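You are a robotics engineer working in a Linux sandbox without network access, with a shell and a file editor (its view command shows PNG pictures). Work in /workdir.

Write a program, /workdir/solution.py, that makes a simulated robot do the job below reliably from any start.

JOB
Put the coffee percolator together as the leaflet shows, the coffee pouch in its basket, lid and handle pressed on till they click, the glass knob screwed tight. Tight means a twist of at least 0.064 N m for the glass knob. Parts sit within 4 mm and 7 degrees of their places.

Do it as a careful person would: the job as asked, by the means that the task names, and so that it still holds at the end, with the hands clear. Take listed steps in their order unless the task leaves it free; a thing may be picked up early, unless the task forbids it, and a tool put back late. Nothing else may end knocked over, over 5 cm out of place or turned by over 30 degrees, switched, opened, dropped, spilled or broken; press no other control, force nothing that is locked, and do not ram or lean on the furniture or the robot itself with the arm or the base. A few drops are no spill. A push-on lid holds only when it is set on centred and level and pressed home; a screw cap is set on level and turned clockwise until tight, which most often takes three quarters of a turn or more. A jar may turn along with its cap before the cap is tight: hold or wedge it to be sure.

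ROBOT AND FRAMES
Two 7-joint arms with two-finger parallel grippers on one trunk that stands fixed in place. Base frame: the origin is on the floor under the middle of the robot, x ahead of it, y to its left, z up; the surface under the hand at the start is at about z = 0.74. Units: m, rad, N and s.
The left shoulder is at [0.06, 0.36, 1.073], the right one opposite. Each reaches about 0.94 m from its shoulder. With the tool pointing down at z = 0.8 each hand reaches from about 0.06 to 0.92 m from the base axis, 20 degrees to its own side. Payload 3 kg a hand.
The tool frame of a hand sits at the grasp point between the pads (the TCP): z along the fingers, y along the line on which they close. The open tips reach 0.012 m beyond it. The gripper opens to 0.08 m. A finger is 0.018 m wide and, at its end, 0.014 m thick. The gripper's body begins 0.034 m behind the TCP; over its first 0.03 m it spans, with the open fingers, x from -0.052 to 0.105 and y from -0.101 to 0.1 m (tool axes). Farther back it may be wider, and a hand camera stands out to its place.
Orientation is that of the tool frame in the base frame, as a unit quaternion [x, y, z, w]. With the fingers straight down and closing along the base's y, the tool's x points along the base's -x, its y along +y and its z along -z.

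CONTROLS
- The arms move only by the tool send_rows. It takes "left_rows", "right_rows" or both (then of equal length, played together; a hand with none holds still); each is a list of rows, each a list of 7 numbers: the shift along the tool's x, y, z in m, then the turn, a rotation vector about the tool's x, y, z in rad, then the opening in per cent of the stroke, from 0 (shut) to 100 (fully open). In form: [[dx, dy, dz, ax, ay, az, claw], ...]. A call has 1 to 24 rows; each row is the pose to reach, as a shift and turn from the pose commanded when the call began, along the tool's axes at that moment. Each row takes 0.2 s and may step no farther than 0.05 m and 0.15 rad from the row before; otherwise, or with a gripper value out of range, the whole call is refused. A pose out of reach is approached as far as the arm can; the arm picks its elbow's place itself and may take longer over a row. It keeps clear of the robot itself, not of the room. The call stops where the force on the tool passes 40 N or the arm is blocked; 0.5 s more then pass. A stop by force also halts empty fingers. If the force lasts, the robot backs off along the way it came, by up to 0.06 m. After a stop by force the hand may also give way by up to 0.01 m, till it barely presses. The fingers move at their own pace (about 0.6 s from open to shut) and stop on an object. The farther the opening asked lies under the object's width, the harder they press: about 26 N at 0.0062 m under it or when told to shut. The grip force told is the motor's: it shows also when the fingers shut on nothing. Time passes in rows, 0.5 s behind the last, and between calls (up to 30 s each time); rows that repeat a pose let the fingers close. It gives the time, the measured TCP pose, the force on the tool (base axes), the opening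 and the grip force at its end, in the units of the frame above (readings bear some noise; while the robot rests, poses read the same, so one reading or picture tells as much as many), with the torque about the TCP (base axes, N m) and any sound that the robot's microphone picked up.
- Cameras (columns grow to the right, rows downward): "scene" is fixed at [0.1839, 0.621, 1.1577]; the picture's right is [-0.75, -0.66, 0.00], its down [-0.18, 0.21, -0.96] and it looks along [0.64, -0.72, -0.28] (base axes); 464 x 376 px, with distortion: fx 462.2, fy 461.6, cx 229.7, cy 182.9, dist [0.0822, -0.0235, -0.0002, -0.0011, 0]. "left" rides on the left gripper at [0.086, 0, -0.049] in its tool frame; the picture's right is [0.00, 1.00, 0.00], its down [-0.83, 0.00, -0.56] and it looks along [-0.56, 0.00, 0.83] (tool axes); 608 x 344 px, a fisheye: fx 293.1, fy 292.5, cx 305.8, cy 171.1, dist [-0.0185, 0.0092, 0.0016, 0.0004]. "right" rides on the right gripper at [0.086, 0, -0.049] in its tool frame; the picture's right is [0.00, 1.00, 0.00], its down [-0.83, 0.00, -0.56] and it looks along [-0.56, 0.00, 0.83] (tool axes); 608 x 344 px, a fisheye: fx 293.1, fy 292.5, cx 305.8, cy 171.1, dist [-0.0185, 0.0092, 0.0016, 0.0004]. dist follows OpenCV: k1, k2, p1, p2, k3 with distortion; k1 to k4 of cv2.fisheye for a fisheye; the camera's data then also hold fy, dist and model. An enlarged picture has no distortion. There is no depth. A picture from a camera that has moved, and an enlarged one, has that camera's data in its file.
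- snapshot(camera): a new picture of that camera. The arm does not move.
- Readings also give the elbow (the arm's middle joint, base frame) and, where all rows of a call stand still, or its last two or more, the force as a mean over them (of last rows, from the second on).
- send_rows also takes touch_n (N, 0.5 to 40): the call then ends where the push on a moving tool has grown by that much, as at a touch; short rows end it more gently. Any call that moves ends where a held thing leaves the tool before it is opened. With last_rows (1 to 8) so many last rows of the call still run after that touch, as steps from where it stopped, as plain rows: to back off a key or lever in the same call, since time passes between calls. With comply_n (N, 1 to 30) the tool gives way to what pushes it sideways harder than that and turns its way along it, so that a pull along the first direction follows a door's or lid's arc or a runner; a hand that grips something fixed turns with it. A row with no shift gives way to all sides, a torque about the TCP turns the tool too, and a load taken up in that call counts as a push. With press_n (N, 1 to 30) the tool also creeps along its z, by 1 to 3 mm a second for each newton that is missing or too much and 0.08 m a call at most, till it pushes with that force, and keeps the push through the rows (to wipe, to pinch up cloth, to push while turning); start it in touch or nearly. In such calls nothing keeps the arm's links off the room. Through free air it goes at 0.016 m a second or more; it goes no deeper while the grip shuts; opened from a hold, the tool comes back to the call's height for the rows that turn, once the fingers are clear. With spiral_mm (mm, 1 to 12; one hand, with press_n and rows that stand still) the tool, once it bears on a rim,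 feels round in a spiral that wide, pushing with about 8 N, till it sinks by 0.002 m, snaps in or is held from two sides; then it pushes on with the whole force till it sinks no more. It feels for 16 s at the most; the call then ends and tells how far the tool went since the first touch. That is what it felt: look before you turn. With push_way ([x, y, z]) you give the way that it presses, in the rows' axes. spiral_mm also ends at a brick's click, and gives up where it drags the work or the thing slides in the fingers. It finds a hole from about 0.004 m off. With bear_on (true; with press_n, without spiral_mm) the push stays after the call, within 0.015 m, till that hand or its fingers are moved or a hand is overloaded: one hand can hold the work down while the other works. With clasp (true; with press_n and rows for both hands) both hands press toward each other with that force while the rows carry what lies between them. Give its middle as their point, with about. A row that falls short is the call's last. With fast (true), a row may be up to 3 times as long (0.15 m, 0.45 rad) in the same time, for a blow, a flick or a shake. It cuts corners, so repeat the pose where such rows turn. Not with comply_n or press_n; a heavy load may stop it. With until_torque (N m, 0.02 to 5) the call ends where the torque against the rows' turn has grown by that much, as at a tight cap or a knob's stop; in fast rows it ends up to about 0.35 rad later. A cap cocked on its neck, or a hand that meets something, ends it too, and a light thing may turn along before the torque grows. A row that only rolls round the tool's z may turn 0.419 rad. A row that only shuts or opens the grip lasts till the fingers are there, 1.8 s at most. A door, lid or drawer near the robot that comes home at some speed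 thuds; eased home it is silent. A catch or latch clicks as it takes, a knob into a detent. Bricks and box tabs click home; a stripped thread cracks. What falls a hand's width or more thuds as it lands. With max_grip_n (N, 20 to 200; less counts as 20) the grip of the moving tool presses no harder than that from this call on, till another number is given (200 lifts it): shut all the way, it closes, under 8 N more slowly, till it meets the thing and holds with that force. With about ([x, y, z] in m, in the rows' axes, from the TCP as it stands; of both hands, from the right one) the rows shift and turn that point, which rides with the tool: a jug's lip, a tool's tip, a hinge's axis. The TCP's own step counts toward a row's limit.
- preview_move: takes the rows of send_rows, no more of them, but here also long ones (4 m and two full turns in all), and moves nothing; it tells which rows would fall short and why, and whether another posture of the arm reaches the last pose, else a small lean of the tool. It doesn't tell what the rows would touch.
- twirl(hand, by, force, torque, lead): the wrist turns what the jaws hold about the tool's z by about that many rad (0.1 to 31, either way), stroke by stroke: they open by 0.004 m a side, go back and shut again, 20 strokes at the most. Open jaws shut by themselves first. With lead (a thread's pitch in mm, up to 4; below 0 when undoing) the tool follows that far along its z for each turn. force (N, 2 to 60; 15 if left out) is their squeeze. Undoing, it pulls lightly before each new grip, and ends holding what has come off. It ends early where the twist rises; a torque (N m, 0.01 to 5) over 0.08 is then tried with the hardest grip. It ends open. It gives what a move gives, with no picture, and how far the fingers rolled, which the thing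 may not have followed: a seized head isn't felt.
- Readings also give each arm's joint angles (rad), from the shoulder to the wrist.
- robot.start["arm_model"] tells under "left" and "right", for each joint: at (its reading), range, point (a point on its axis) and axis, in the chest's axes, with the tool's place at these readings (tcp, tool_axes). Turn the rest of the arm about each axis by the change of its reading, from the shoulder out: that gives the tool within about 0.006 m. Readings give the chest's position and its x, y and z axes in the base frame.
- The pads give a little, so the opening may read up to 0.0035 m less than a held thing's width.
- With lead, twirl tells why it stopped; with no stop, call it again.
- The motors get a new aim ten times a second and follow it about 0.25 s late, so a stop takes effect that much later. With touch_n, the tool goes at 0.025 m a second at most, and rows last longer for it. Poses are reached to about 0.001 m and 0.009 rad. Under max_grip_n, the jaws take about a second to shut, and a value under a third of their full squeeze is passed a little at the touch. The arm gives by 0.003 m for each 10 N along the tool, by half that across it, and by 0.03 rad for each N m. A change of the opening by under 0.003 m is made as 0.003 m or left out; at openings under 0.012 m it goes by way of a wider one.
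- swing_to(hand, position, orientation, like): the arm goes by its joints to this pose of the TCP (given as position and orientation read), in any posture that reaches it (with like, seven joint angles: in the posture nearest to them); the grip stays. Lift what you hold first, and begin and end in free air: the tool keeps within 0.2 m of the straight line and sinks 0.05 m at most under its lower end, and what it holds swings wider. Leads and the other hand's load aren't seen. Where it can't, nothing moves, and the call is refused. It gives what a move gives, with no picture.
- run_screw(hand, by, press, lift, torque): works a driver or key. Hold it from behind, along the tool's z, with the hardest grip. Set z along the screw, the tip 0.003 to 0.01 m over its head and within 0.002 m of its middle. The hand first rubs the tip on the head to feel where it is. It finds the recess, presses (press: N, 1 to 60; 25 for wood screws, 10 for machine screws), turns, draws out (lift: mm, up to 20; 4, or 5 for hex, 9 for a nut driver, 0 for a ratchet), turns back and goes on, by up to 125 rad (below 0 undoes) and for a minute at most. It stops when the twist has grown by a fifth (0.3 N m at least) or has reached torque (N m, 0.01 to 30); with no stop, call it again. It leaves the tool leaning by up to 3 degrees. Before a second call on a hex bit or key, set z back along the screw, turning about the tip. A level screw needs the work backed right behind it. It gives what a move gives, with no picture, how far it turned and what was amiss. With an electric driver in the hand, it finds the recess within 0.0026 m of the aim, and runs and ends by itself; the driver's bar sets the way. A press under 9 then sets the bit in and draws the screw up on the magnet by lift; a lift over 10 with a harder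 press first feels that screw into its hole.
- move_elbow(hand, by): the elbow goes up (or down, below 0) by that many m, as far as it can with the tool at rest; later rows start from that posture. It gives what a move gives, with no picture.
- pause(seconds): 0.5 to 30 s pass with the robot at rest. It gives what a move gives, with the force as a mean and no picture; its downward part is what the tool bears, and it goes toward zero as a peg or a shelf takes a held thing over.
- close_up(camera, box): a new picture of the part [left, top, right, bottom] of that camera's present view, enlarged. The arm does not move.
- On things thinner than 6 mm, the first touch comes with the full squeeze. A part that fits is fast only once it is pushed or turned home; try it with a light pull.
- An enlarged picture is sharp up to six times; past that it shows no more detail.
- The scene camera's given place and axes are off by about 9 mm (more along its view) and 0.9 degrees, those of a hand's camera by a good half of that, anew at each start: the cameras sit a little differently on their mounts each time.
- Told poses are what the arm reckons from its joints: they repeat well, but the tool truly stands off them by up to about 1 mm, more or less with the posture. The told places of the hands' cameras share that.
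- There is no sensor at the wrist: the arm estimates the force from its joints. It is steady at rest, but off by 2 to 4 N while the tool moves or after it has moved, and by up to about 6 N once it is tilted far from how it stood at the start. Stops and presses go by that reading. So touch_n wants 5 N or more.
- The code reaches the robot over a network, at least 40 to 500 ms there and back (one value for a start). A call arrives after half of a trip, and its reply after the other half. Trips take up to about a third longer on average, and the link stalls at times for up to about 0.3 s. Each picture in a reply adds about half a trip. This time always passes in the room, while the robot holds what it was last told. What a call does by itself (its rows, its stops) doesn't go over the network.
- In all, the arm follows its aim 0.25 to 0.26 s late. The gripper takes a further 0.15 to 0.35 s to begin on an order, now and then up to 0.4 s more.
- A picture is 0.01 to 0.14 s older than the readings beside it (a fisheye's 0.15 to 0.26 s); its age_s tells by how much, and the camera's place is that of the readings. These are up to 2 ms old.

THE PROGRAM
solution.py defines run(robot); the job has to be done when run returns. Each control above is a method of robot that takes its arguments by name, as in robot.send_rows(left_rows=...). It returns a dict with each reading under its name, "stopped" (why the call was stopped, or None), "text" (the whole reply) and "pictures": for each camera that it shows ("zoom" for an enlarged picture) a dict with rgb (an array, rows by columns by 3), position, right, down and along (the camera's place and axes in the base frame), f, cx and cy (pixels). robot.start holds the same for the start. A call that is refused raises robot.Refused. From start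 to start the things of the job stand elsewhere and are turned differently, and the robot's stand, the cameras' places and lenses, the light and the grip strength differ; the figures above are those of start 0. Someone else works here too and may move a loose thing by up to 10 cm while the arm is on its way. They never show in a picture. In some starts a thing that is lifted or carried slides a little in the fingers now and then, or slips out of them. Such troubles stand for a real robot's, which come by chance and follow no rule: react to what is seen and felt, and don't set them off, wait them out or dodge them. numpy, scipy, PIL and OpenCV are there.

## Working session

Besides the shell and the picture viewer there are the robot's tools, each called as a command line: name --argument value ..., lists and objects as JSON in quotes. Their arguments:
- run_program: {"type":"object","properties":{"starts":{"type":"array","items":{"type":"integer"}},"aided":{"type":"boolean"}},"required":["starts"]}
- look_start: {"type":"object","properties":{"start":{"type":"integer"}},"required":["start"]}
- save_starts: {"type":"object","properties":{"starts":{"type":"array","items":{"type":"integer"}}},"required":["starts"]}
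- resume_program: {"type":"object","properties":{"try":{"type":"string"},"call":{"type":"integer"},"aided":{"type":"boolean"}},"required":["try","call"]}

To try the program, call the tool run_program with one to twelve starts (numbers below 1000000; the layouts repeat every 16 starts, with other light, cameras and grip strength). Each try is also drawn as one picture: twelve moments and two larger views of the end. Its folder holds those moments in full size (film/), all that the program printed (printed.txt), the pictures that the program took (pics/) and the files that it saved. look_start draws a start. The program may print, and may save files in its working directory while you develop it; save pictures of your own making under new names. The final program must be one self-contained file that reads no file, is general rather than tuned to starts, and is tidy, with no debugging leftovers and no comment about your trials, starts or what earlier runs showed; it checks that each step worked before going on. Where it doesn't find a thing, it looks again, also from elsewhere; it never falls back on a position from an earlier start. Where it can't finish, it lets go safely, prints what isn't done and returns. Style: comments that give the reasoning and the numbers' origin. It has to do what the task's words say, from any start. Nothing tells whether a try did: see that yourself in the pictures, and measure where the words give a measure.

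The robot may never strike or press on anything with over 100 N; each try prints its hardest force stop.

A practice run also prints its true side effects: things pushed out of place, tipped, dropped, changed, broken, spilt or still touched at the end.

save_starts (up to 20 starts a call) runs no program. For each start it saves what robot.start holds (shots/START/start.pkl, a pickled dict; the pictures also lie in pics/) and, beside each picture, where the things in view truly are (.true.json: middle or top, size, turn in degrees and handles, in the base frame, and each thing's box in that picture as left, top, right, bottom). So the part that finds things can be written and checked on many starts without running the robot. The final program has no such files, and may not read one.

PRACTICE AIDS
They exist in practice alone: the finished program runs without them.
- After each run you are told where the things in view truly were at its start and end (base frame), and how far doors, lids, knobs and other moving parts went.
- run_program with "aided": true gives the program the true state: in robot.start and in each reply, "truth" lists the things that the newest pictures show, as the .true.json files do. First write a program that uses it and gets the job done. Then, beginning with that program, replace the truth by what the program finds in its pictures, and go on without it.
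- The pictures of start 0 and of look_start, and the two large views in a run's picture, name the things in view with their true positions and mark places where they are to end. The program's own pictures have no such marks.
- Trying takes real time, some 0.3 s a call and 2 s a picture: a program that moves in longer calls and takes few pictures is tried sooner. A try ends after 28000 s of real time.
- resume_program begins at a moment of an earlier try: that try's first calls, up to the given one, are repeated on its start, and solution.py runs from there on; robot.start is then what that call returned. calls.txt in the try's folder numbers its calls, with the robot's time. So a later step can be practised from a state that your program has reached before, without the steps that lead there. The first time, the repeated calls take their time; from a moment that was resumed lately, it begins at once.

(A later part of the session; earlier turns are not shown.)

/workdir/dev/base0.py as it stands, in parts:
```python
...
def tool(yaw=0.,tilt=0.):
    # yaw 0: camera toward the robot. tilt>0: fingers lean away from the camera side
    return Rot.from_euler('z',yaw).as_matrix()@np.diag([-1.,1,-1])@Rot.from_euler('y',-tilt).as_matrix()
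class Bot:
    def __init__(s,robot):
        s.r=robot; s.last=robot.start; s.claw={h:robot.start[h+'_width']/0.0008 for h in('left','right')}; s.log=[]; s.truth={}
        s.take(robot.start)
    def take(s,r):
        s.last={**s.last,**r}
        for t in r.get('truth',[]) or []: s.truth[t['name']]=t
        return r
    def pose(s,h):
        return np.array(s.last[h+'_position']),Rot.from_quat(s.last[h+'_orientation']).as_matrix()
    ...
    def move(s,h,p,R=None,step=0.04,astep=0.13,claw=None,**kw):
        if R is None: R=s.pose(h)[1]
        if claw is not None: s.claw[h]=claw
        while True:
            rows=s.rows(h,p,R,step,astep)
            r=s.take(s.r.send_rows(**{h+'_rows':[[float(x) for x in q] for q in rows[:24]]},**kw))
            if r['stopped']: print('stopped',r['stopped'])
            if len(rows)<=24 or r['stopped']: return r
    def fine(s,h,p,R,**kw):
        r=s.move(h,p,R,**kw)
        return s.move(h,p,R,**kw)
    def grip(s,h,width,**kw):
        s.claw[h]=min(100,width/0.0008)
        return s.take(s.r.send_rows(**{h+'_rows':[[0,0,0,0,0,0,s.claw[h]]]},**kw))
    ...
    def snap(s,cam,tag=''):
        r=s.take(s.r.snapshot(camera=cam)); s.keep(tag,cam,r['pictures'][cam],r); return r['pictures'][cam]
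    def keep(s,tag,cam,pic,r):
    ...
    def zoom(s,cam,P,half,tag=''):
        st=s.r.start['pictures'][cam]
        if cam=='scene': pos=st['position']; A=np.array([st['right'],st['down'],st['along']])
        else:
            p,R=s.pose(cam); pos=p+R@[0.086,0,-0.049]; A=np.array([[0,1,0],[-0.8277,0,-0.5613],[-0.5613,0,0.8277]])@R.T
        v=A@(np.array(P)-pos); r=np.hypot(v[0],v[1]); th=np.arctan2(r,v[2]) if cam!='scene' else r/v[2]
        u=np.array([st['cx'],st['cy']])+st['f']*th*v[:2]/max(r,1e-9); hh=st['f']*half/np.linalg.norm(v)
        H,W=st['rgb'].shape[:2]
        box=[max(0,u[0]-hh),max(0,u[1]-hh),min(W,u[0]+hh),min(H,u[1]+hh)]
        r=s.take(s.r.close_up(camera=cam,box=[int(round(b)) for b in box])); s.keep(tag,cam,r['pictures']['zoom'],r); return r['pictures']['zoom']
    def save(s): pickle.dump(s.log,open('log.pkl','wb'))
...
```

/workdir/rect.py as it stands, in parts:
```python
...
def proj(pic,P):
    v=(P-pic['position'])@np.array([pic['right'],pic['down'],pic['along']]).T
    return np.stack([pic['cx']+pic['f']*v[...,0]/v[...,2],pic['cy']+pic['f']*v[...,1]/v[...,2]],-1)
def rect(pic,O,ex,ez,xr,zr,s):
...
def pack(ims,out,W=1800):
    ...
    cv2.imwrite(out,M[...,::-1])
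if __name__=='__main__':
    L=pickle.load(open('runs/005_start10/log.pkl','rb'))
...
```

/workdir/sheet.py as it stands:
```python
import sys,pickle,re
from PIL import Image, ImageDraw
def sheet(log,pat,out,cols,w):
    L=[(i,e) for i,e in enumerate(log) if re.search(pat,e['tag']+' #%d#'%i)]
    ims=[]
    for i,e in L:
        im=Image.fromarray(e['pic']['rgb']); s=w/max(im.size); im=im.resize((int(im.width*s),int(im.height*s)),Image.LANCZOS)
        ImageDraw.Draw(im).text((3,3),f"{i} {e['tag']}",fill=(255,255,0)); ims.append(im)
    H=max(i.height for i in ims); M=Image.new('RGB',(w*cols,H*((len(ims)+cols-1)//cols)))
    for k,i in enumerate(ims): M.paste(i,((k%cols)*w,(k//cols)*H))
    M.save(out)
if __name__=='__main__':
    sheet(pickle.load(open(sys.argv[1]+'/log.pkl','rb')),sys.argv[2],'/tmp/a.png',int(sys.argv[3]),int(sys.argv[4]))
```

View /tmp/a.png

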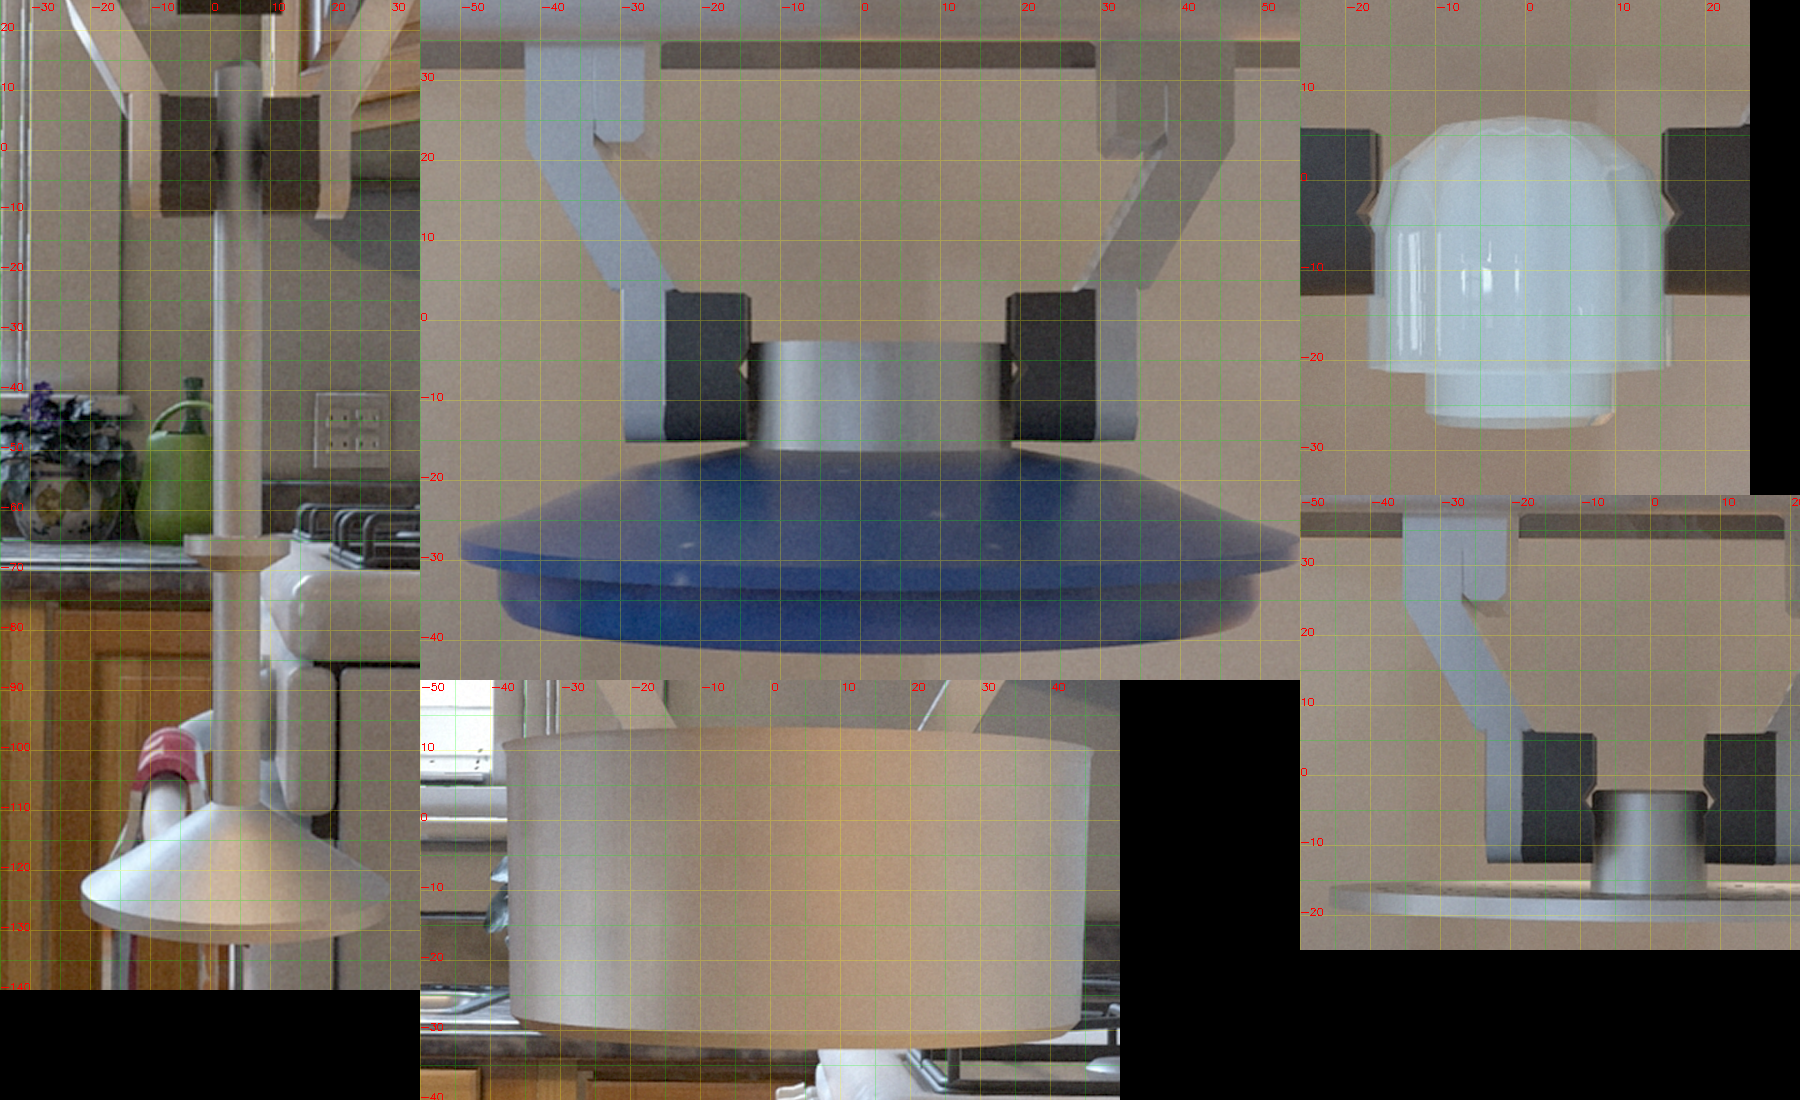

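```bash
cd /workdir; cat > ortho.py <<'EOF'
import numpy as np, cv2, pickle
from rect import *
def projg(pic,P):
    v=(P-pic['position'])@np.array([pic['right'],pic['down'],pic['along']]).T
    r=np.hypot(v[...,0],v[...,1])+1e-12; k=pic.get('dist')
    if pic.get('model')=='fisheye':
        t=np.arctan2(r,v[...,2]); g=t*(1+k[0]*t**2+k[1]*t**4+k[2]*t**6+k[3]*t**8)/r
    else: g=1/v[...,2]
    return np.stack([pic['cx']+pic['f']*v[...,0]*g,pic['cy']+pic.get('fy',pic['f'])*v[...,1]*g],-1)
if __name__=='__main__':
    ims=[]
    for s in range(16):
        st=pickle.load(open(f'shots/{s}/start.pkl','rb'))
        xs=np.arange(1.1,0.4,-0.003); ys=np.arange(0.6,-0.8,-0.003)
        P=np.stack(np.broadcast_arrays(xs[:,None],ys[None,:],0.74),-1)
        out=None
        mid=(st['left_position'][1]+st['right_position'][1])/2
        I={}
        for c in('left','right'):
            u=projg(st['pictures'][c],P).astype(np.float32); I[c]=cv2.remap(st['pictures'][c]['rgb'],u[...,0],u[...,1],cv2.INTER_LINEAR)
        im=np.where((ys>mid)[None,:,None],I['left'],I['right']).copy()
        for x in np.arange(0.5,1.1,0.1): cv2.line(im,(0,int((1.1-x)/.003)),(15,int((1.1-x)/.003)),(255,255,0)); cv2.putText(im,'%.1f'%x,(16,int((1.1-x)/.003)+3),0,0.3,(255,255,0))
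        for x in (0.5,0.9): im[int((1.1-x)/.003),::3]=(0,255,0)
        im[::3,200]=(0,255,0); cv2.putText(im,str(s),(430,20),0,0.6,(255,255,0))
        ims.append(im)
    pack(ims,'/tmp/a.png',1900)
EOF
python3 ortho.py; python3 - <<'EOF'
import sys; sys.path.insert(0,'/workdir')
from rect import *
import json
from PIL import Image
d='/workdir/runs/002_start0/pics/007_zoom'
pic={k:(np.array(v) if isinstance(v,list) else v) for k,v in json.load(open(d+'.json')).items()}; pic['rgb']=np.array(Image.open(d+'.png').convert('RGB'))
a=np.radians(46)
i1=rect(pic,np.array([0.68,-0.021,0.74]),np.array([np.cos(a),np.sin(a),0]),np.array([0,0,1.]),(-110,120),(-25,170),4)
L=pickle.load(open('/workdir/runs/004_start0/log.pkl','rb'))
ex=np.array([np.cos(a),np.sin(a),0]); ey=np.array([-np.sin(a),np.cos(a),0])
i2=rect(L[-1]['pic'],np.array([0.68,-0.021,0.878]),ex,ey,(-60,70),(-60,60),6)
pack([i1,i2],'/tmp/b.png',2000)
EOF
```

```text
(no output)
```

View /tmp/a.png

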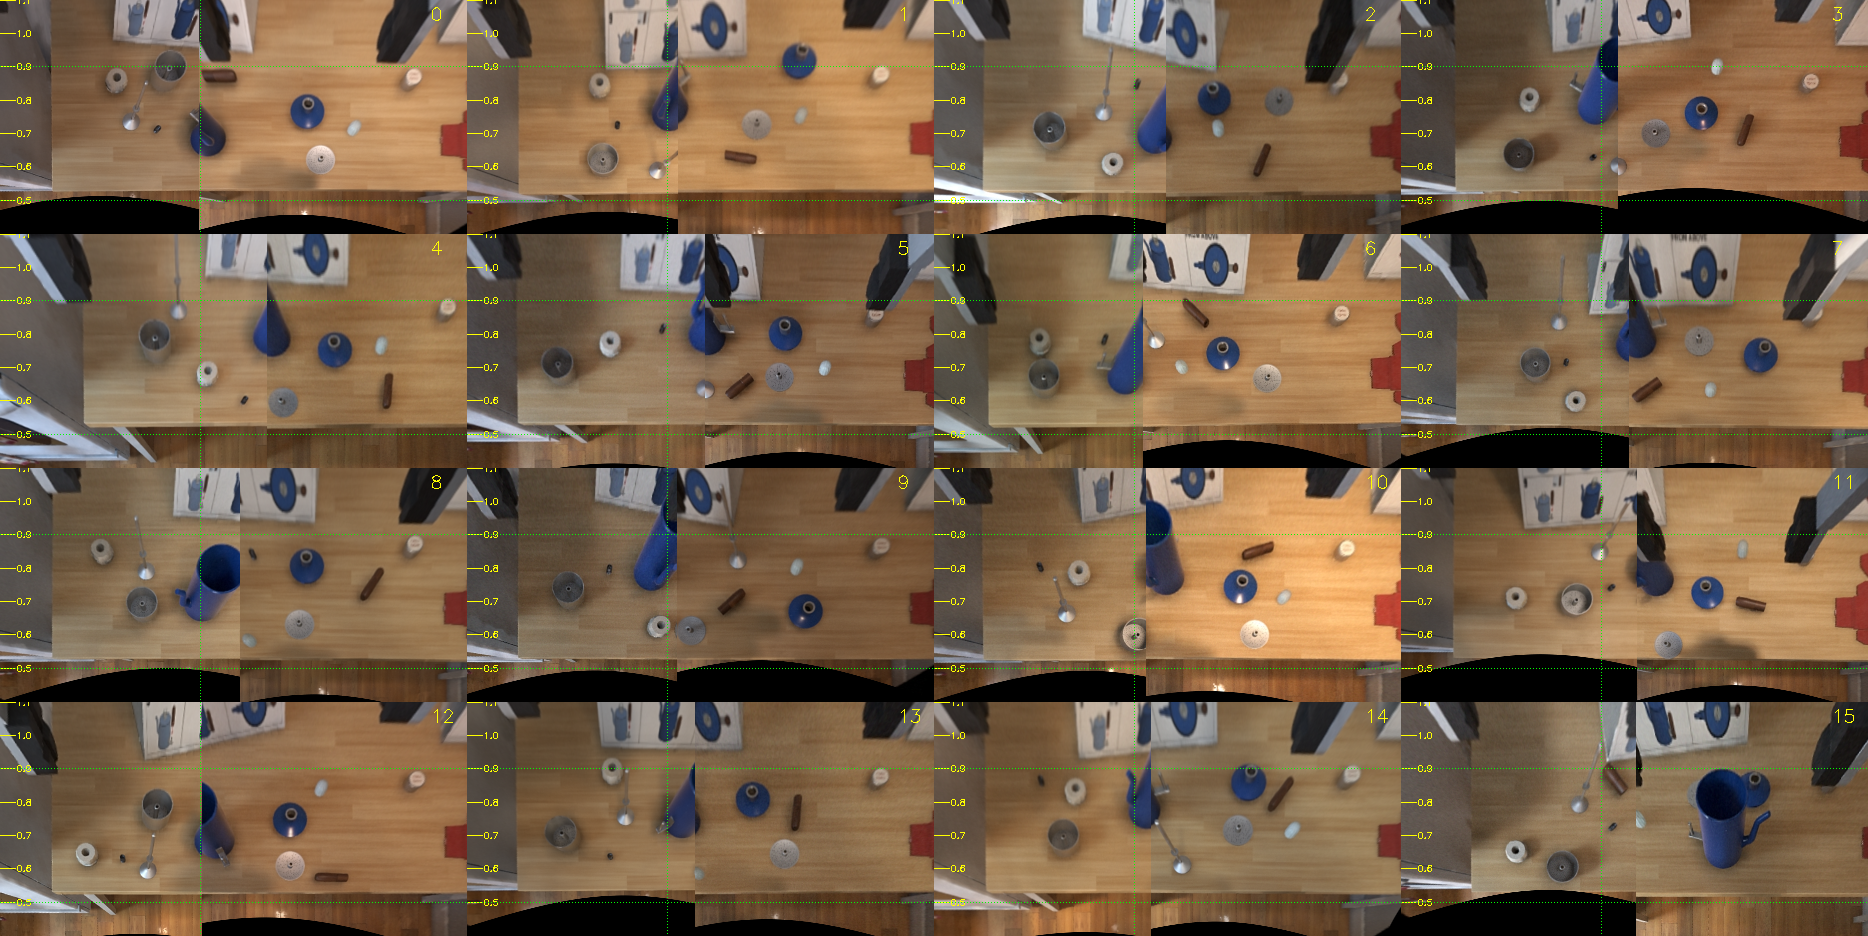

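View /tmp/b.png

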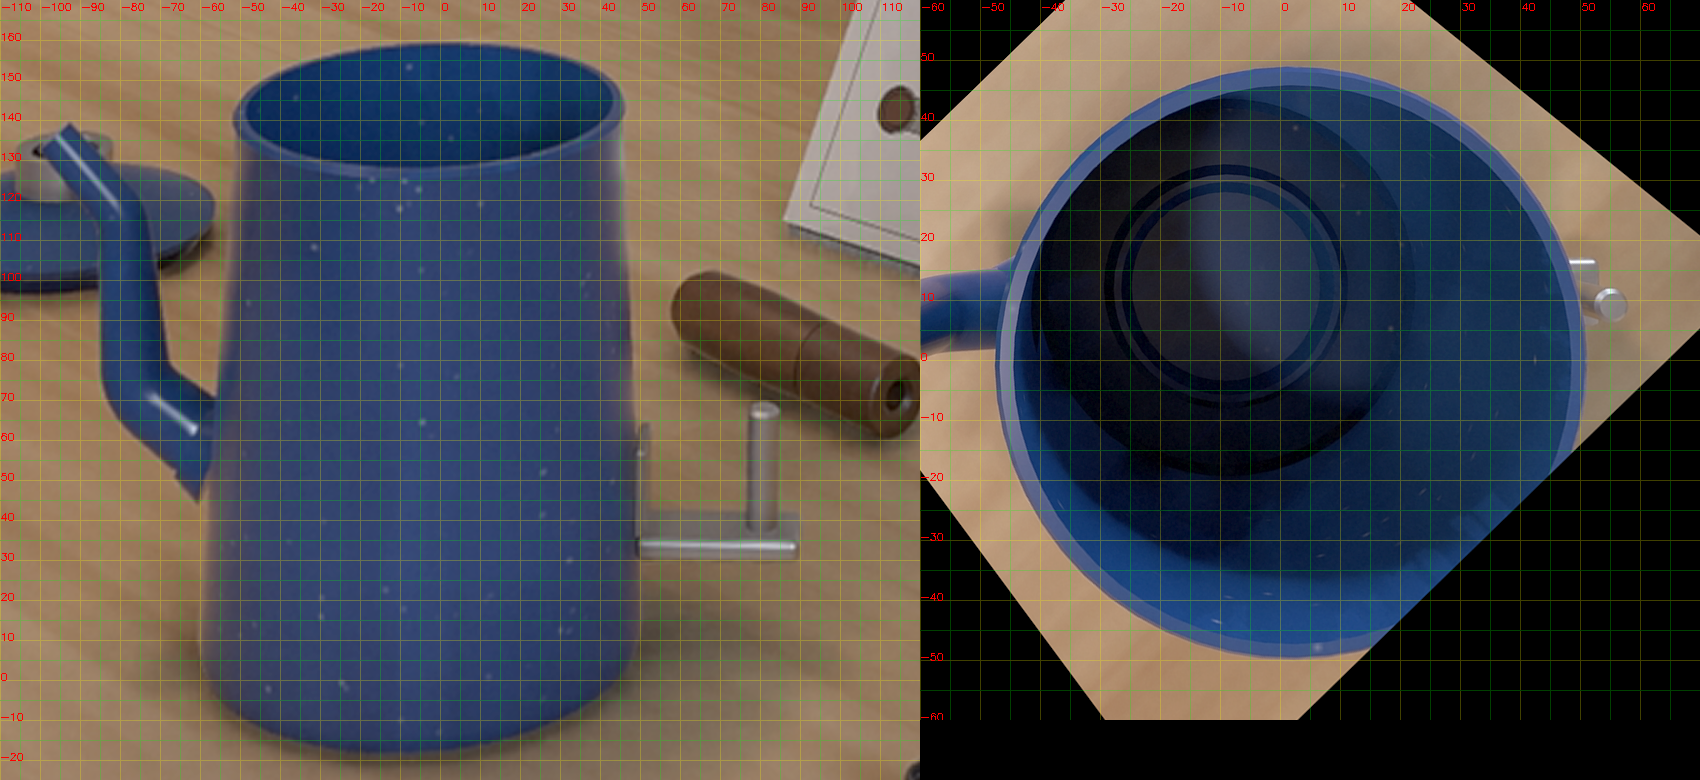

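```bash
cd /workdir/dev; cat >> base0.py <<'EOF'
    def tr(s,name,fresh=True):
        if fresh: s.take(s.r.snapshot(camera='scene'))
        t=[t for k,t in s.truth.items() if k.endswith(name)][0]
        print('   truth',name,t['centre'],t['yaw'],t['tilt'],t['foot_top_z']); return t
    def pot(s):
        t=s.tr('pot'); a=np.radians(t['yaw']); return np.array(t['centre'][:2])+0.002*np.array([np.cos(a),np.sin(a)]),a
    def say(s,h,tag=''):
        r=s.last
        extra=[l for l in r['text'].split('\n') if not l.startswith(('left','right','chest','clock'))]
        print(tag,r['clock'],r[h+'_position'],'F',r[h+'_force'],'T',r[h+'_torque'],'w',r[h+'_width'],r[h+'_finger_force'],extra)
EOF
cat > e3.py <<'EOF'
def run(robot):
    b=Bot(robot)
    T={k:np.array(v['centre']) for k,v in b.truth.items()}
    def at(n): return [v for k,v in T.items() if k.endswith(n)][0]
    def pick(h,P,z,op,yaw,force=30,zup=1.0):
        b.move(h,[*b.pose(h)[0][:2],zup]); b.move(h,[P[0],P[1],zup],tool(yaw),claw=op/0.0008)
        b.move(h,[P[0],P[1],z+0.02],tool(yaw)); b.fine(h,[P[0],P[1],z],tool(yaw),step=0.01)
        b.grip(h,0,max_grip_n=force); b.say(h,'gripped')
    c,a=b.pot()
    u=np.array([np.cos(a-np.pi/2),np.sin(a-np.pi/2)])
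    h='right'
    pick(h,c+0.048*u,0.868,0.03,a,60)
    p,R=b.pose(h); b.move(h,p+[0,0,0.015],step=0.01); b.say(h,'pot up'); r=b.take(robot.pause(seconds=1)); b.say(h,'pot up'); b.tr('pot')
    c2=np.array([0.615,-0.175]); 
    b.move(h,[*(c2+0.048*u),0.883],step=0.02); b.move(h,[*(c2+0.048*u),0.868],step=0.005); b.say(h,'pot down')
    b.grip(h,0.03); b.move(h,[*(c2+0.048*u),1.0]); b.move(h,[0.5,-0.45,1.05],tool(0))
    c,a=b.pot(); h='left'
    def put(h,z0,z1,op,n,yaw=0,touch=6):
        b.move(h,[*b.pose(h)[0][:2],z0+0.02]); b.move(h,[*c,z0+0.02],tool(yaw)); b.fine(h,[*c,z0],tool(yaw),step=0.01); b.say(h,n+' over')
        b.zoom(h,[*c,0.89],0.06,n+' over')
        b.move(h,[*c,z1],tool(yaw),step=0.005,touch_n=touch); b.say(h,n+' in')
        b.zoom(h,[*c,0.88],0.06,n+' in')
        b.grip(h,op); b.say(h,'open'); b.move(h,[*c,0.98],tool(yaw),step=0.02)
        b.zoom(h,[*c,0.86],0.06,n+' done'); b.tr(n); b.tr('stem',False); b.tr('pot',False); b.save()
    pick(h,at('stem'),0.872,0.03,0); put(h,1.03,0.874,0.03,'stem')
    pick(h,at('spring'),0.753,0.035,0,20); put(h,0.91,0.86,0.03,'spring')
    pick(h,at('basket'),0.772,0.03,-np.pi/2); put(h,0.93,0.854,0.028,'basket')
    pick(h,at('pouch'),0.759,0.08,0,20); put(h,0.92,0.875,0.064,'pouch')
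    b.move(h,[0.5,0.3,1.05],tool(0)); h='right'
    pick(h,at('plate'),0.754,0.035,0); put(h,0.915,0.876,0.03,'plate')
    pick(h,at('lid'),0.770,0.06,0,50)
    b.move(h,[*b.pose(h)[0][:2],0.95]); b.move(h,[*c,0.95],tool(0)); b.fine(h,[*c,0.93],tool(0),step=0.01)
    b.zoom(h,[*c,0.89],0.06,'lid over')
    b.move(h,[*c,0.895],tool(0),step=0.005,touch_n=5); b.say(h,'lid touch'); b.tr('lid'); b.save()
EOF
cat base0.py e3.py > ../solution.py
```

```text
(no output)
```

run_program --starts '[26]' --aided true

```text
start 26: the program ran to its end; ended at 182 s after 116 calls; force stops 0; side effects: perc lid is still touched; picture: runs/006_start26/film.png
truly, at the start (base frame, m): percolator pot middle [0.77, -0.089, 0.809], turned -21.0 degrees; pump stem middle [0.667, 0.201, 0.811], turned 175.0 degrees; basket spring middle [0.796, 0.277, 0.749], turned -8.0 degrees; coffee basket middle [0.595, 0.006, 0.76], turned -7.0 degrees; coffee pouch middle [0.774, 0.165, 0.753], turned -74.0 degrees; spreader plate middle [0.601, -0.358, 0.748], turned 35.0 degrees; percolator lid middle [0.741, -0.312, 0.756], turned 13.0 degrees; glass knob middle [0.706, -0.439, 0.756], turned 26.0 degrees; wooden handle middle [0.843, -0.36, 0.753], turned -71.0 degrees
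truly, at the end (base frame, m): percolator pot middle [0.614, -0.17, 0.809], turned -21.0 degrees; pump stem middle [0.616, -0.171, 0.815], turned 174.0 degrees; basket spring middle [0.617, -0.171, 0.815], turned -11.0 degrees; coffee basket middle [0.616, -0.17, 0.844], turned 82.0 degrees; coffee pouch middle [0.864, 0.147, 0.753], turned -66.0 degrees; spreader plate middle [0.616, -0.171, 0.872], turned 34.0 degrees; percolator lid middle [0.614, -0.17, 0.892], turned 7.0 degrees; glass knob middle [0.706, -0.439, 0.756], turned 26.0 degrees; wooden handle middle [0.843, -0.36, 0.753], turned -71.0 degrees
truly, parts that move: red gift box left inner wall turns from 90 (shut) to 0 (open) degrees: -0 at the start, -0 to -0 on the way, -0 at the end; red gift box left wall top turns from 90 (shut) to 0 (open) degrees: -0 at the start, -0 to -0 on the way, -0 at the end
864]
   truth stem [0.616, -0.171, 0.815] 174.0 0 [0.744, 0.886]
   truth pot [0.614, -0.17, 0.809] -21.0 0 [0.74, 0.878]
gripped 120.1 [0.7736, 0.1641, 0.759] F [-0.4, -0.9, 0.4] T [0.19, -0.17, 0.09] w 0.0 0.0 []
pouch over 127.1 [0.6151, -0.1706, 0.92] F [0.5, -0.5, -0.1] T [0.15, -0.1, 0.01] w 0.0 0.1 []
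stopped stopped in row 7 (left hand): the force on the tool changed by as much as was asked; the commanded pose now lies on the row's line, as far along as the tool got
pouch in 129.7 [0.6157, -0.1702, 0.8983] F [-1.1, -2.8, -0.1] T [0.25, -0.21, -0.02] w 0.0 0.0 ["stopped in row 7 (left hand): the force on the tool changed by as much as was asked; the commanded pose now lies on the row's line, as far along as the tool got"]
open 131.8 [0.6157, -0.1701, 0.8983] F [-0.7, -2.9, -0.8] T [0.24, -0.17, 0.0] w 0.0644 0.1 []
   truth pouch [0.864, 0.147, 0.753] -66.0 0 [0.74, 0.766]
   truth stem [0.616, -0.171, 0.815] 174.0 0 [0.744, 0.886]
   truth pot [0.614, -0.17, 0.809] -21.0 0 [0.74, 0.878]
gripped 148.6 [0.6006, -0.3583, 0.7548] F [0.7, -1.7, 7.7] T [0.07, -0.03, -0.12] w 0.0151 26.7 []
plate over 154.9 [0.6155, -0.1702, 0.9143] F [0.0, -0.6, 1.2] T [0.2, -0.05, 0.02] w 0.0151 26.9 []
stopped stopped in row 8 (right hand): the force on the tool changed by as much as was asked; the commanded pose now lies on the row's line, as far along as the tool got
plate in 158.0 [0.6169, -0.1705, 0.8786] F [0.4, -1.1, 0.4] T [0.24, 0.11, -0.02] w 0.0151 27.9 ["stopped in row 8 (right hand): the force on the tool changed by as much as was asked; the commanded pose now lies on the row's line, as far along as the tool got"]
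open 159.7 [0.6164, -0.1713, 0.8789] F [0.8, -1.0, -0.2] T [0.21, 0.13, -0.05] w 0.0302 0.0 []
   truth plate [0.616, -0.171, 0.872] 34.0 0 [0.864, 0.88]
   truth stem [0.617, -0.171, 0.815] 174.0 0 [0.744, 0.886]
   truth pot [0.614, -0.17, 0.809] -21.0 0 [0.74, 0.878]
gripped 171.7 [0.7416, -0.3122, 0.7724] F [0.7, -0.7, 8.8] T [0.35, 0.1, -0.04] w 0.031 42.3 []
stopped stopped in row 7 (right hand): the force on the tool changed by as much as was asked; the commanded pose now lies on the row's line, as far along as the tool got
lid touch 181.1 [0.6162, -0.1707, 0.9082] F [-0.3, -0.4, 1.8] T [-0.03, -0.06, -0.04] w 0.0306 41.5 ["stopped in row 7 (right hand): the force on the tool changed by as much as was asked; the commanded pose now lies on the row's line, as far along as the tool got"]
   truth lid [0.614, -0.17, 0.892] 7.0 4 [0.872, 0.912]
```

```bash
cd /workdir; cut -c1-200 runs/006_start26/printed.txt | head -42; python3 sheet.py runs/006_start26 . 6 310; tail -12 runs/006_start26/calls.txt
```

```text
   truth pot [0.77, -0.089, 0.809] -21.0 0 [0.74, 0.878]
gripped 8.5 [0.7545, -0.1348, 0.8682] F [0.1, -2.9, 0.0] T [-0.23, 0.07, -0.03] w 0.0032 42.8 []
pot up 9.8 [0.7542, -0.1354, 0.8824] F [0.1, -0.7, -4.1] T [-0.05, 0.06, -0.05] w 0.0032 42.4 []
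pot up 11.6 [0.755, -0.135, 0.8828] F [0.0, -0.9, -3.5] T [-0.06, -0.03, -0.08] w 0.0032 43.4 []
   truth pot [0.771, -0.087, 0.826] -21.0 3 [0.754, 0.898]
pot down 16.1 [0.5977, -0.2201, 0.8681] F [0.8, 0.5, -2.5] T [-0.23, 0.17, -0.13] w 0.0032 43.1 []
   truth pot [0.614, -0.17, 0.809] -21.0 0 [0.74, 0.878]
gripped 30.8 [0.6668, 0.2013, 0.8721] F [-0.6, -1.7, 0.7] T [0.21, -0.07, 0.2] w 0.0076 33.7 []
stem over 39.4 [0.6163, -0.1705, 1.0294] F [0.9, -1.6, 0.9] T [0.19, -0.1, 0.23] w 0.0076 33.7 []
stopped stopped in row 8 (left hand): the force on the tool changed by as much as was asked; the commanded pose now lies on the row's line, as far along as the tool got
stem in 48.1 [0.6165, -0.1705, 0.8763] F [-0.1, -2.3, 1.8] T [0.27, -0.07, 0.04] w 0.0076 34.1 ["stopped in row 8 (left hand): the force on the tool changed by as much as was asked; the commanded pose
open 50.0 [0.6166, -0.1704, 0.8763] F [0.0, -2.3, 1.3] T [0.28, -0.06, 0.05] w 0.0302 0.1 []
   truth stem [0.617, -0.171, 0.815] 175.0 0 [0.744, 0.886]
   truth stem [0.617, -0.171, 0.815] 175.0 0 [0.744, 0.886]
   truth pot [0.614, -0.17, 0.809] -21.0 0 [0.74, 0.878]
gripped 63.6 [0.7962, 0.2762, 0.7527] F [0.5, -0.3, -0.1] T [-0.02, -0.18, 0.15] w 0.0155 16.8 []
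spring over 71.0 [0.6158, -0.1709, 0.9095] F [0.2, -0.2, 1.1] T [0.2, -0.09, 0.18] w 0.0155 16.5 []
spring in 74.3 [0.6159, -0.1706, 0.8602] F [-0.6, -0.3, 0.4] T [0.16, -0.07, 0.01] w 0.0155 16.4 []
open 76.1 [0.6159, -0.1706, 0.8602] F [-0.6, -0.4, 0.3] T [0.17, -0.07, 0.01] w 0.0302 0.1 []
   truth spring [0.618, -0.172, 0.815] -11.0 0 [0.806, 0.824]
   truth stem [0.617, -0.171, 0.815] 175.0 0 [0.744, 0.886]
   truth pot [0.614, -0.17, 0.809] -21.0 0 [0.74, 0.878]
gripped 89.9 [0.5951, 0.0055, 0.7726] F [0.0, -0.5, 0.4] T [0.07, -0.1, -0.01] w 0.0133 26.2 []
basket over 97.3 [0.6164, -0.1705, 0.9304] F [0.5, -0.5, -0.5] T [0.12, -0.01, 0.02] w 0.0133 26.4 []
basket in 101.8 [0.6166, -0.1702, 0.8563] F [-0.6, -0.6, 3.6] T [0.12, -0.12, 0.13] w 0.0133 26.5 []
open 104.0 [0.6166, -0.1702, 0.8563] F [-0.2, -1.3, -0.2] T [0.12, -0.15, 0.12] w 0.0281 0.2 []
   truth basket [0.616, -0.17, 0.844] 82.0 0 [0.824, 0.864]
   truth stem [0.616, -0.171, 0.815] 174.0 0 [0.744, 0.886]
   truth pot [0.614, -0.17, 0.809] -21.0 0 [0.74, 0.878]
gripped 120.1 [0.7736, 0.1641, 0.759] F [-0.4, -0.9, 0.4] T [0.19, -0.17, 0.09] w 0.0 0.0 []
pouch over 127.1 [0.6151, -0.1706, 0.92] F [0.5, -0.5, -0.1] T [0.15, -0.1, 0.01] w 0.0 0.1 []
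stopped stopped in row 7 (left hand): the force on the tool changed by as much as was asked; the commanded pose now lies on the row's line, as far along as the tool got
pouch in 129.7 [0.6157, -0.1702, 0.8983] F [-1.1, -2.8, -0.1] T [0.25, -0.21, -0.02] w 0.0 0.0 ["stopped in row 7 (left hand): the force on the tool changed by as much as was asked; the commanded pose
open 131.8 [0.6157, -0.1701, 0.8983] F [-0.7, -2.9, -0.8] T [0.24, -0.17, 0.0] w 0.0644 0.1 []
   truth pouch [0.864, 0.147, 0.753] -66.0 0 [0.74, 0.766]
   truth stem [0.616, -0.171, 0.815] 174.0 0 [0.744, 0.886]
   truth pot [0.614, -0.17, 0.809] -21.0 0 [0.74, 0.878]
gripped 148.6 [0.6006, -0.3583, 0.7548] F [0.7, -1.7, 7.7] T [0.07, -0.03, -0.12] w 0.0151 26.7 []
plate over 154.9 [0.6155, -0.1702, 0.9143] F [0.0, -0.6, 1.2] T [0.2, -0.05, 0.02] w 0.0151 26.9 []
stopped stopped in row 8 (right hand): the force on the tool changed by as much as was asked; the commanded pose now lies on the row's line, as far along as the tool got
plate in 158.0 [0.6169, -0.1705, 0.8786] F [0.4, -1.1, 0.4] T [0.24, 0.11, -0.02] w 0.0151 27.9 ["stopped in row 8 (right hand): the force on the tool changed by as much as was asked; the commanded po
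open 159.7 [0.6164, -0.1713, 0.8789] F [0.8, -1.0, -0.2] T [0.21, 0.13, -0.05] w 0.0302 0.0 []
105 165.4 s send_rows
106 167.6 s send_rows
107 168.8 s send_rows
108 169.8 s send_rows
109 171.7 s send_rows
110 174.2 s send_rows
111 176.0 s send_rows
112 177.4 s send_rows
113 178.4 s send_rows
114 178.7 s close_up
115 181.1 s send_rows
116 181.4 s snapshot
```

View /tmp/a.png

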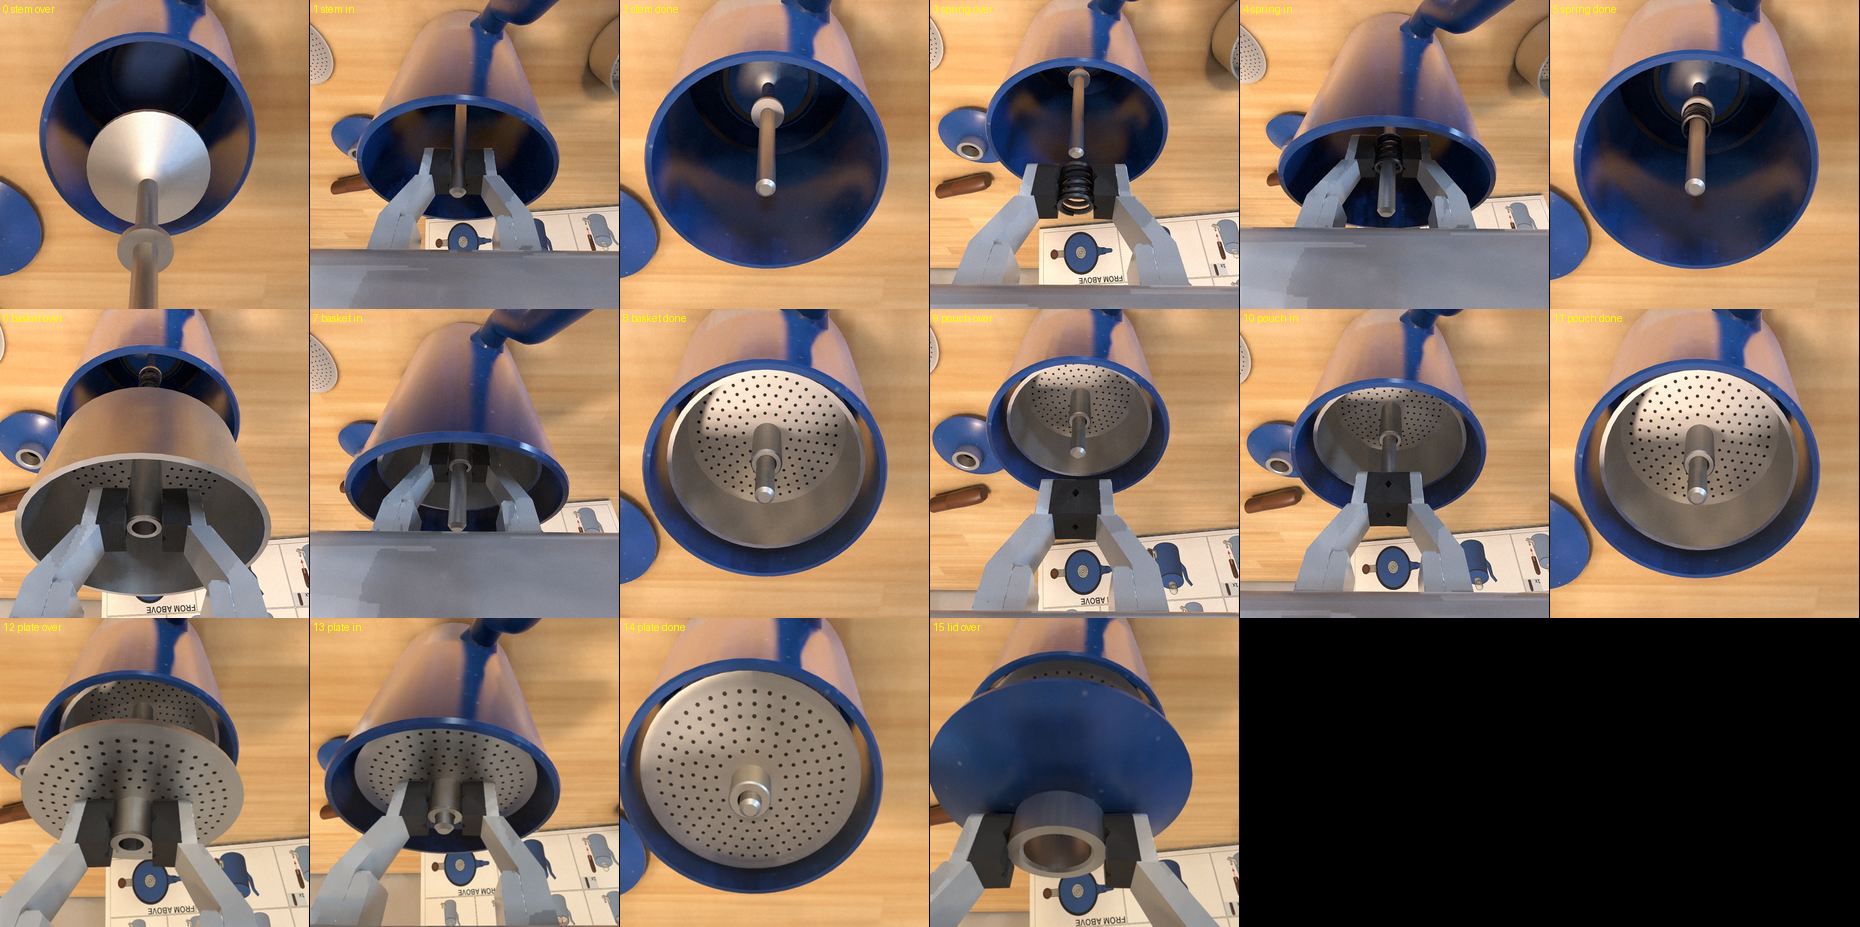

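```bash
cd /workdir/dev; python3 - <<'EOF'
s=open('base0.py').read()
s=s.replace("        st=s.r.start['pictures'][cam]\n","        if cam not in s.cams: s.cams[cam]=s.r.snapshot(camera=cam)['pictures'][cam]\n        st=s.cams[cam]\n")
s=s.replace("        s.take(robot.start)\n","        s.take(robot.start); s.cams=dict(robot.start.get('pictures') or {})\n")
open('base0.py','w').write(s)
EOF
cat > e4.py <<'EOF'
def run(robot):
    print(robot.start.keys(), robot.start['pictures'].keys())
    b=Bot(robot); h='right'; b.claw[h]=0
    c,a=b.pot()
    p,R=b.pose(h)
    for k in range(6):
        b.move(h,b.pose(h)[0]+[0,0,-0.002],R,step=0.001); b.say(h,'lid push'); b.tr('lid')
        if b.last[h+'_force'][2]>25: break
    b.grip(h,0.05); b.move(h,[*c,0.98],tool(0)); b.zoom(h,[*c,0.88],0.06,'lid done'); b.zoom('scene',[*c,0.86],0.08,'lid done')
    t=b.tr('lid'); c=np.array(t['centre'][:2]); b.tr('pot',False)
    P=b.tr('knob')['centre']
    b.move(h,[P[0],P[1],0.98],tool(0),claw=70); b.move(h,[P[0],P[1],0.79]); b.fine(h,[P[0],P[1],0.760],tool(0),step=0.01)
    b.grip(h,0,max_grip_n=30); b.say(h,'knob'); b.move(h,[P[0],P[1],0.96]); b.move(h,[*c,0.96]); b.fine(h,[*c,0.935],tool(0),step=0.01)
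    b.zoom(h,[*c,0.905],0.04,'knob over')
    b.move(h,[*c,0.91],tool(0),step=0.003,touch_n=5); b.say(h,'knob touch'); b.tr('knob')
    for k in range(8):
        p,R=b.pose(h)
        r=b.take(robot.twirl(hand=h,by=3.0,force=20,torque=0.075,lead=2)); b.say(h,'twirl'); b.tr('knob'); b.tr('lid',False); b.tr('pot',False)
    b.save()
EOF
cat base0.py e4.py > ../solution.py
```

```text
(no output)
```

resume_program --try "006_start26" --call 115 --aided true

```text
start 26: the program ran to its end; ended at 411 s after 49 calls; force stops 0; side effects: none; picture: runs/007_start26/film.png
truly, at the start (base frame, m): percolator pot middle [0.77, -0.089, 0.809], turned -21.0 degrees; pump stem middle [0.667, 0.201, 0.811], turned 175.0 degrees; basket spring middle [0.796, 0.277, 0.749], turned -8.0 degrees; coffee basket middle [0.595, 0.006, 0.76], turned -7.0 degrees; coffee pouch middle [0.774, 0.165, 0.753], turned -74.0 degrees; spreader plate middle [0.601, -0.358, 0.748], turned 35.0 degrees; percolator lid middle [0.741, -0.312, 0.756], turned 13.0 degrees; glass knob middle [0.706, -0.439, 0.756], turned 26.0 degrees; wooden handle middle [0.843, -0.36, 0.753], turned -71.0 degrees
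truly, at the end (base frame, m): percolator pot middle [0.613, -0.169, 0.809], turned -22.0 degrees; pump stem middle [0.616, -0.17, 0.815], turned 173.0 degrees; basket spring middle [0.616, -0.17, 0.815], turned -12.0 degrees; coffee basket middle [0.615, -0.17, 0.844], turned 81.0 degrees; coffee pouch middle [0.864, 0.147, 0.753], turned -66.0 degrees; spreader plate middle [0.615, -0.171, 0.872], turned 33.0 degrees; percolator lid middle [0.615, -0.17, 0.888], turned 92.0 degrees; glass knob middle [0.615, -0.17, 0.916], turned 90.0 degrees; wooden handle middle [0.843, -0.36, 0.753], turned -71.0 degrees
truly, parts that move: red gift box left inner wall turns from 90 (shut) to 0 (open) degrees: -0 at the start, -0 to -0 on the way, -0 at the end; red gift box left wall top turns from 90 (shut) to 0 (open) degrees: -0 at the start, -0 to -0 on the way, -0 at the end; red gift box left outer wall turns from 90 (shut) to 0 (open) degrees: -0 at the start, -0 to -0 on the way, -0 at the end; red gift box left back ear turns from 90 (shut) to 0 (open) degrees: 0 at the start, 0 to 0 on the way, 0 at the end; red gift box left front ear turns from 90 (shut) to 0 (open) degrees: -0 at the start, -0 to -0 on the way, -0 at the end; red gift box left lid wing turns from 90 (shut) to 0 (open) degrees: 0 at the start, 0 to 0 on the way, 0 at the end
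0.17, 0.919] 27.0 0 [0.903, 0.936]
twirl 236.1 [0.6151, -0.1693, 0.925] F [1.5, -0.2, 1.0] T [0.05, 0.05, -0.07] w 0.0479 0.0 ['fingers rolled: 3.002', 'strokes: 3']
   truth knob [0.615, -0.17, 0.919] -146.0 0 [0.902, 0.935]
   truth lid [0.615, -0.17, 0.888] -115.0 0 [0.872, 0.904]
   truth pot [0.614, -0.169, 0.809] -21.0 0 [0.74, 0.878]
twirl 254.7 [0.615, -0.1698, 0.9246] F [0.7, -2.5, 2.4] T [0.21, 0.01, 0.07] w 0.0479 0.2 ['fingers rolled: 3.002', 'strokes: 2']
   truth knob [0.615, -0.17, 0.919] 42.0 0 [0.902, 0.935]
   truth lid [0.615, -0.17, 0.888] 101.0 0 [0.872, 0.904]
   truth pot [0.613, -0.17, 0.809] -22.0 0 [0.74, 0.878]
twirl 280.7 [0.6151, -0.1698, 0.9241] F [-1.6, -1.6, 0.0] T [0.19, -0.19, -0.04] w 0.0479 0.2 ['fingers rolled: 3.002', 'strokes: 3']
   truth knob [0.615, -0.169, 0.918] -130.0 0 [0.902, 0.935]
   truth lid [0.615, -0.169, 0.888] -23.0 0 [0.872, 0.904]
   truth pot [0.613, -0.169, 0.809] -22.0 0 [0.74, 0.878]
twirl 307.3 [0.6147, -0.169, 0.9248] F [-0.4, -1.3, 0.0] T [0.12, -0.16, -0.04] w 0.0479 0.0 ['fingers rolled: 3.002', 'strokes: 3']
   truth knob [0.615, -0.169, 0.918] 58.0 0 [0.901, 0.934]
   truth lid [0.615, -0.169, 0.888] -140.0 0 [0.872, 0.904]
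   truth pot [0.613, -0.169, 0.809] -22.0 0 [0.74, 0.878]
twirl 332.8 [0.6149, -0.1698, 0.9247] F [0.3, -1.4, 0.6] T [0.22, -0.03, -0.05] w 0.0479 0.1 ['fingers rolled: 3.002', 'strokes: 3']
   truth knob [0.615, -0.169, 0.917] -114.0 0 [0.901, 0.934]
   truth lid [0.615, -0.169, 0.888] 98.0 0 [0.872, 0.904]
   truth pot [0.613, -0.169, 0.809] -21.0 0 [0.74, 0.878]
twirl 358.1 [0.6151, -0.1704, 0.9245] F [-0.4, -0.2, -0.5] T [0.13, -0.14, -0.02] w 0.0479 0.0 ['fingers rolled: 3.002', 'strokes: 3']
   truth knob [0.615, -0.17, 0.917] 75.0 0 [0.901, 0.934]
   truth lid [0.615, -0.17, 0.888] -56.0 0 [0.872, 0.904]
   truth pot [0.613, -0.169, 0.809] -22.0 0 [0.74, 0.878]
twirl 383.9 [0.6152, -0.17, 0.9242] F [0.3, -0.1, 0.8] T [0.03, -0.06, 0.0] w 0.0479 0.1 ['fingers rolled: 3.002', 'strokes: 3']
   truth knob [0.615, -0.171, 0.917] -97.0 0 [0.9, 0.933]
   truth lid [0.615, -0.171, 0.888] -179.0 0 [0.872, 0.904]
   truth pot [0.613, -0.169, 0.809] -22.0 0 [0.74, 0.878]
twirl 410.4 [0.6156, -0.1706, 0.9239] F [-0.1, -0.5, 1.0] T [-0.03, -0.05, -0.05] w 0.0479 0.0 ['fingers rolled: 3.002', 'strokes: 3']
   truth knob [0.615, -0.17, 0.916] 90.0 0 [0.899, 0.932]
   truth lid [0.615, -0.17, 0.888] 92.0 0 [0.872, 0.904]
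   truth pot [0.613, -0.169, 0.809] -22.0 0 [0.74, 0.878]
```

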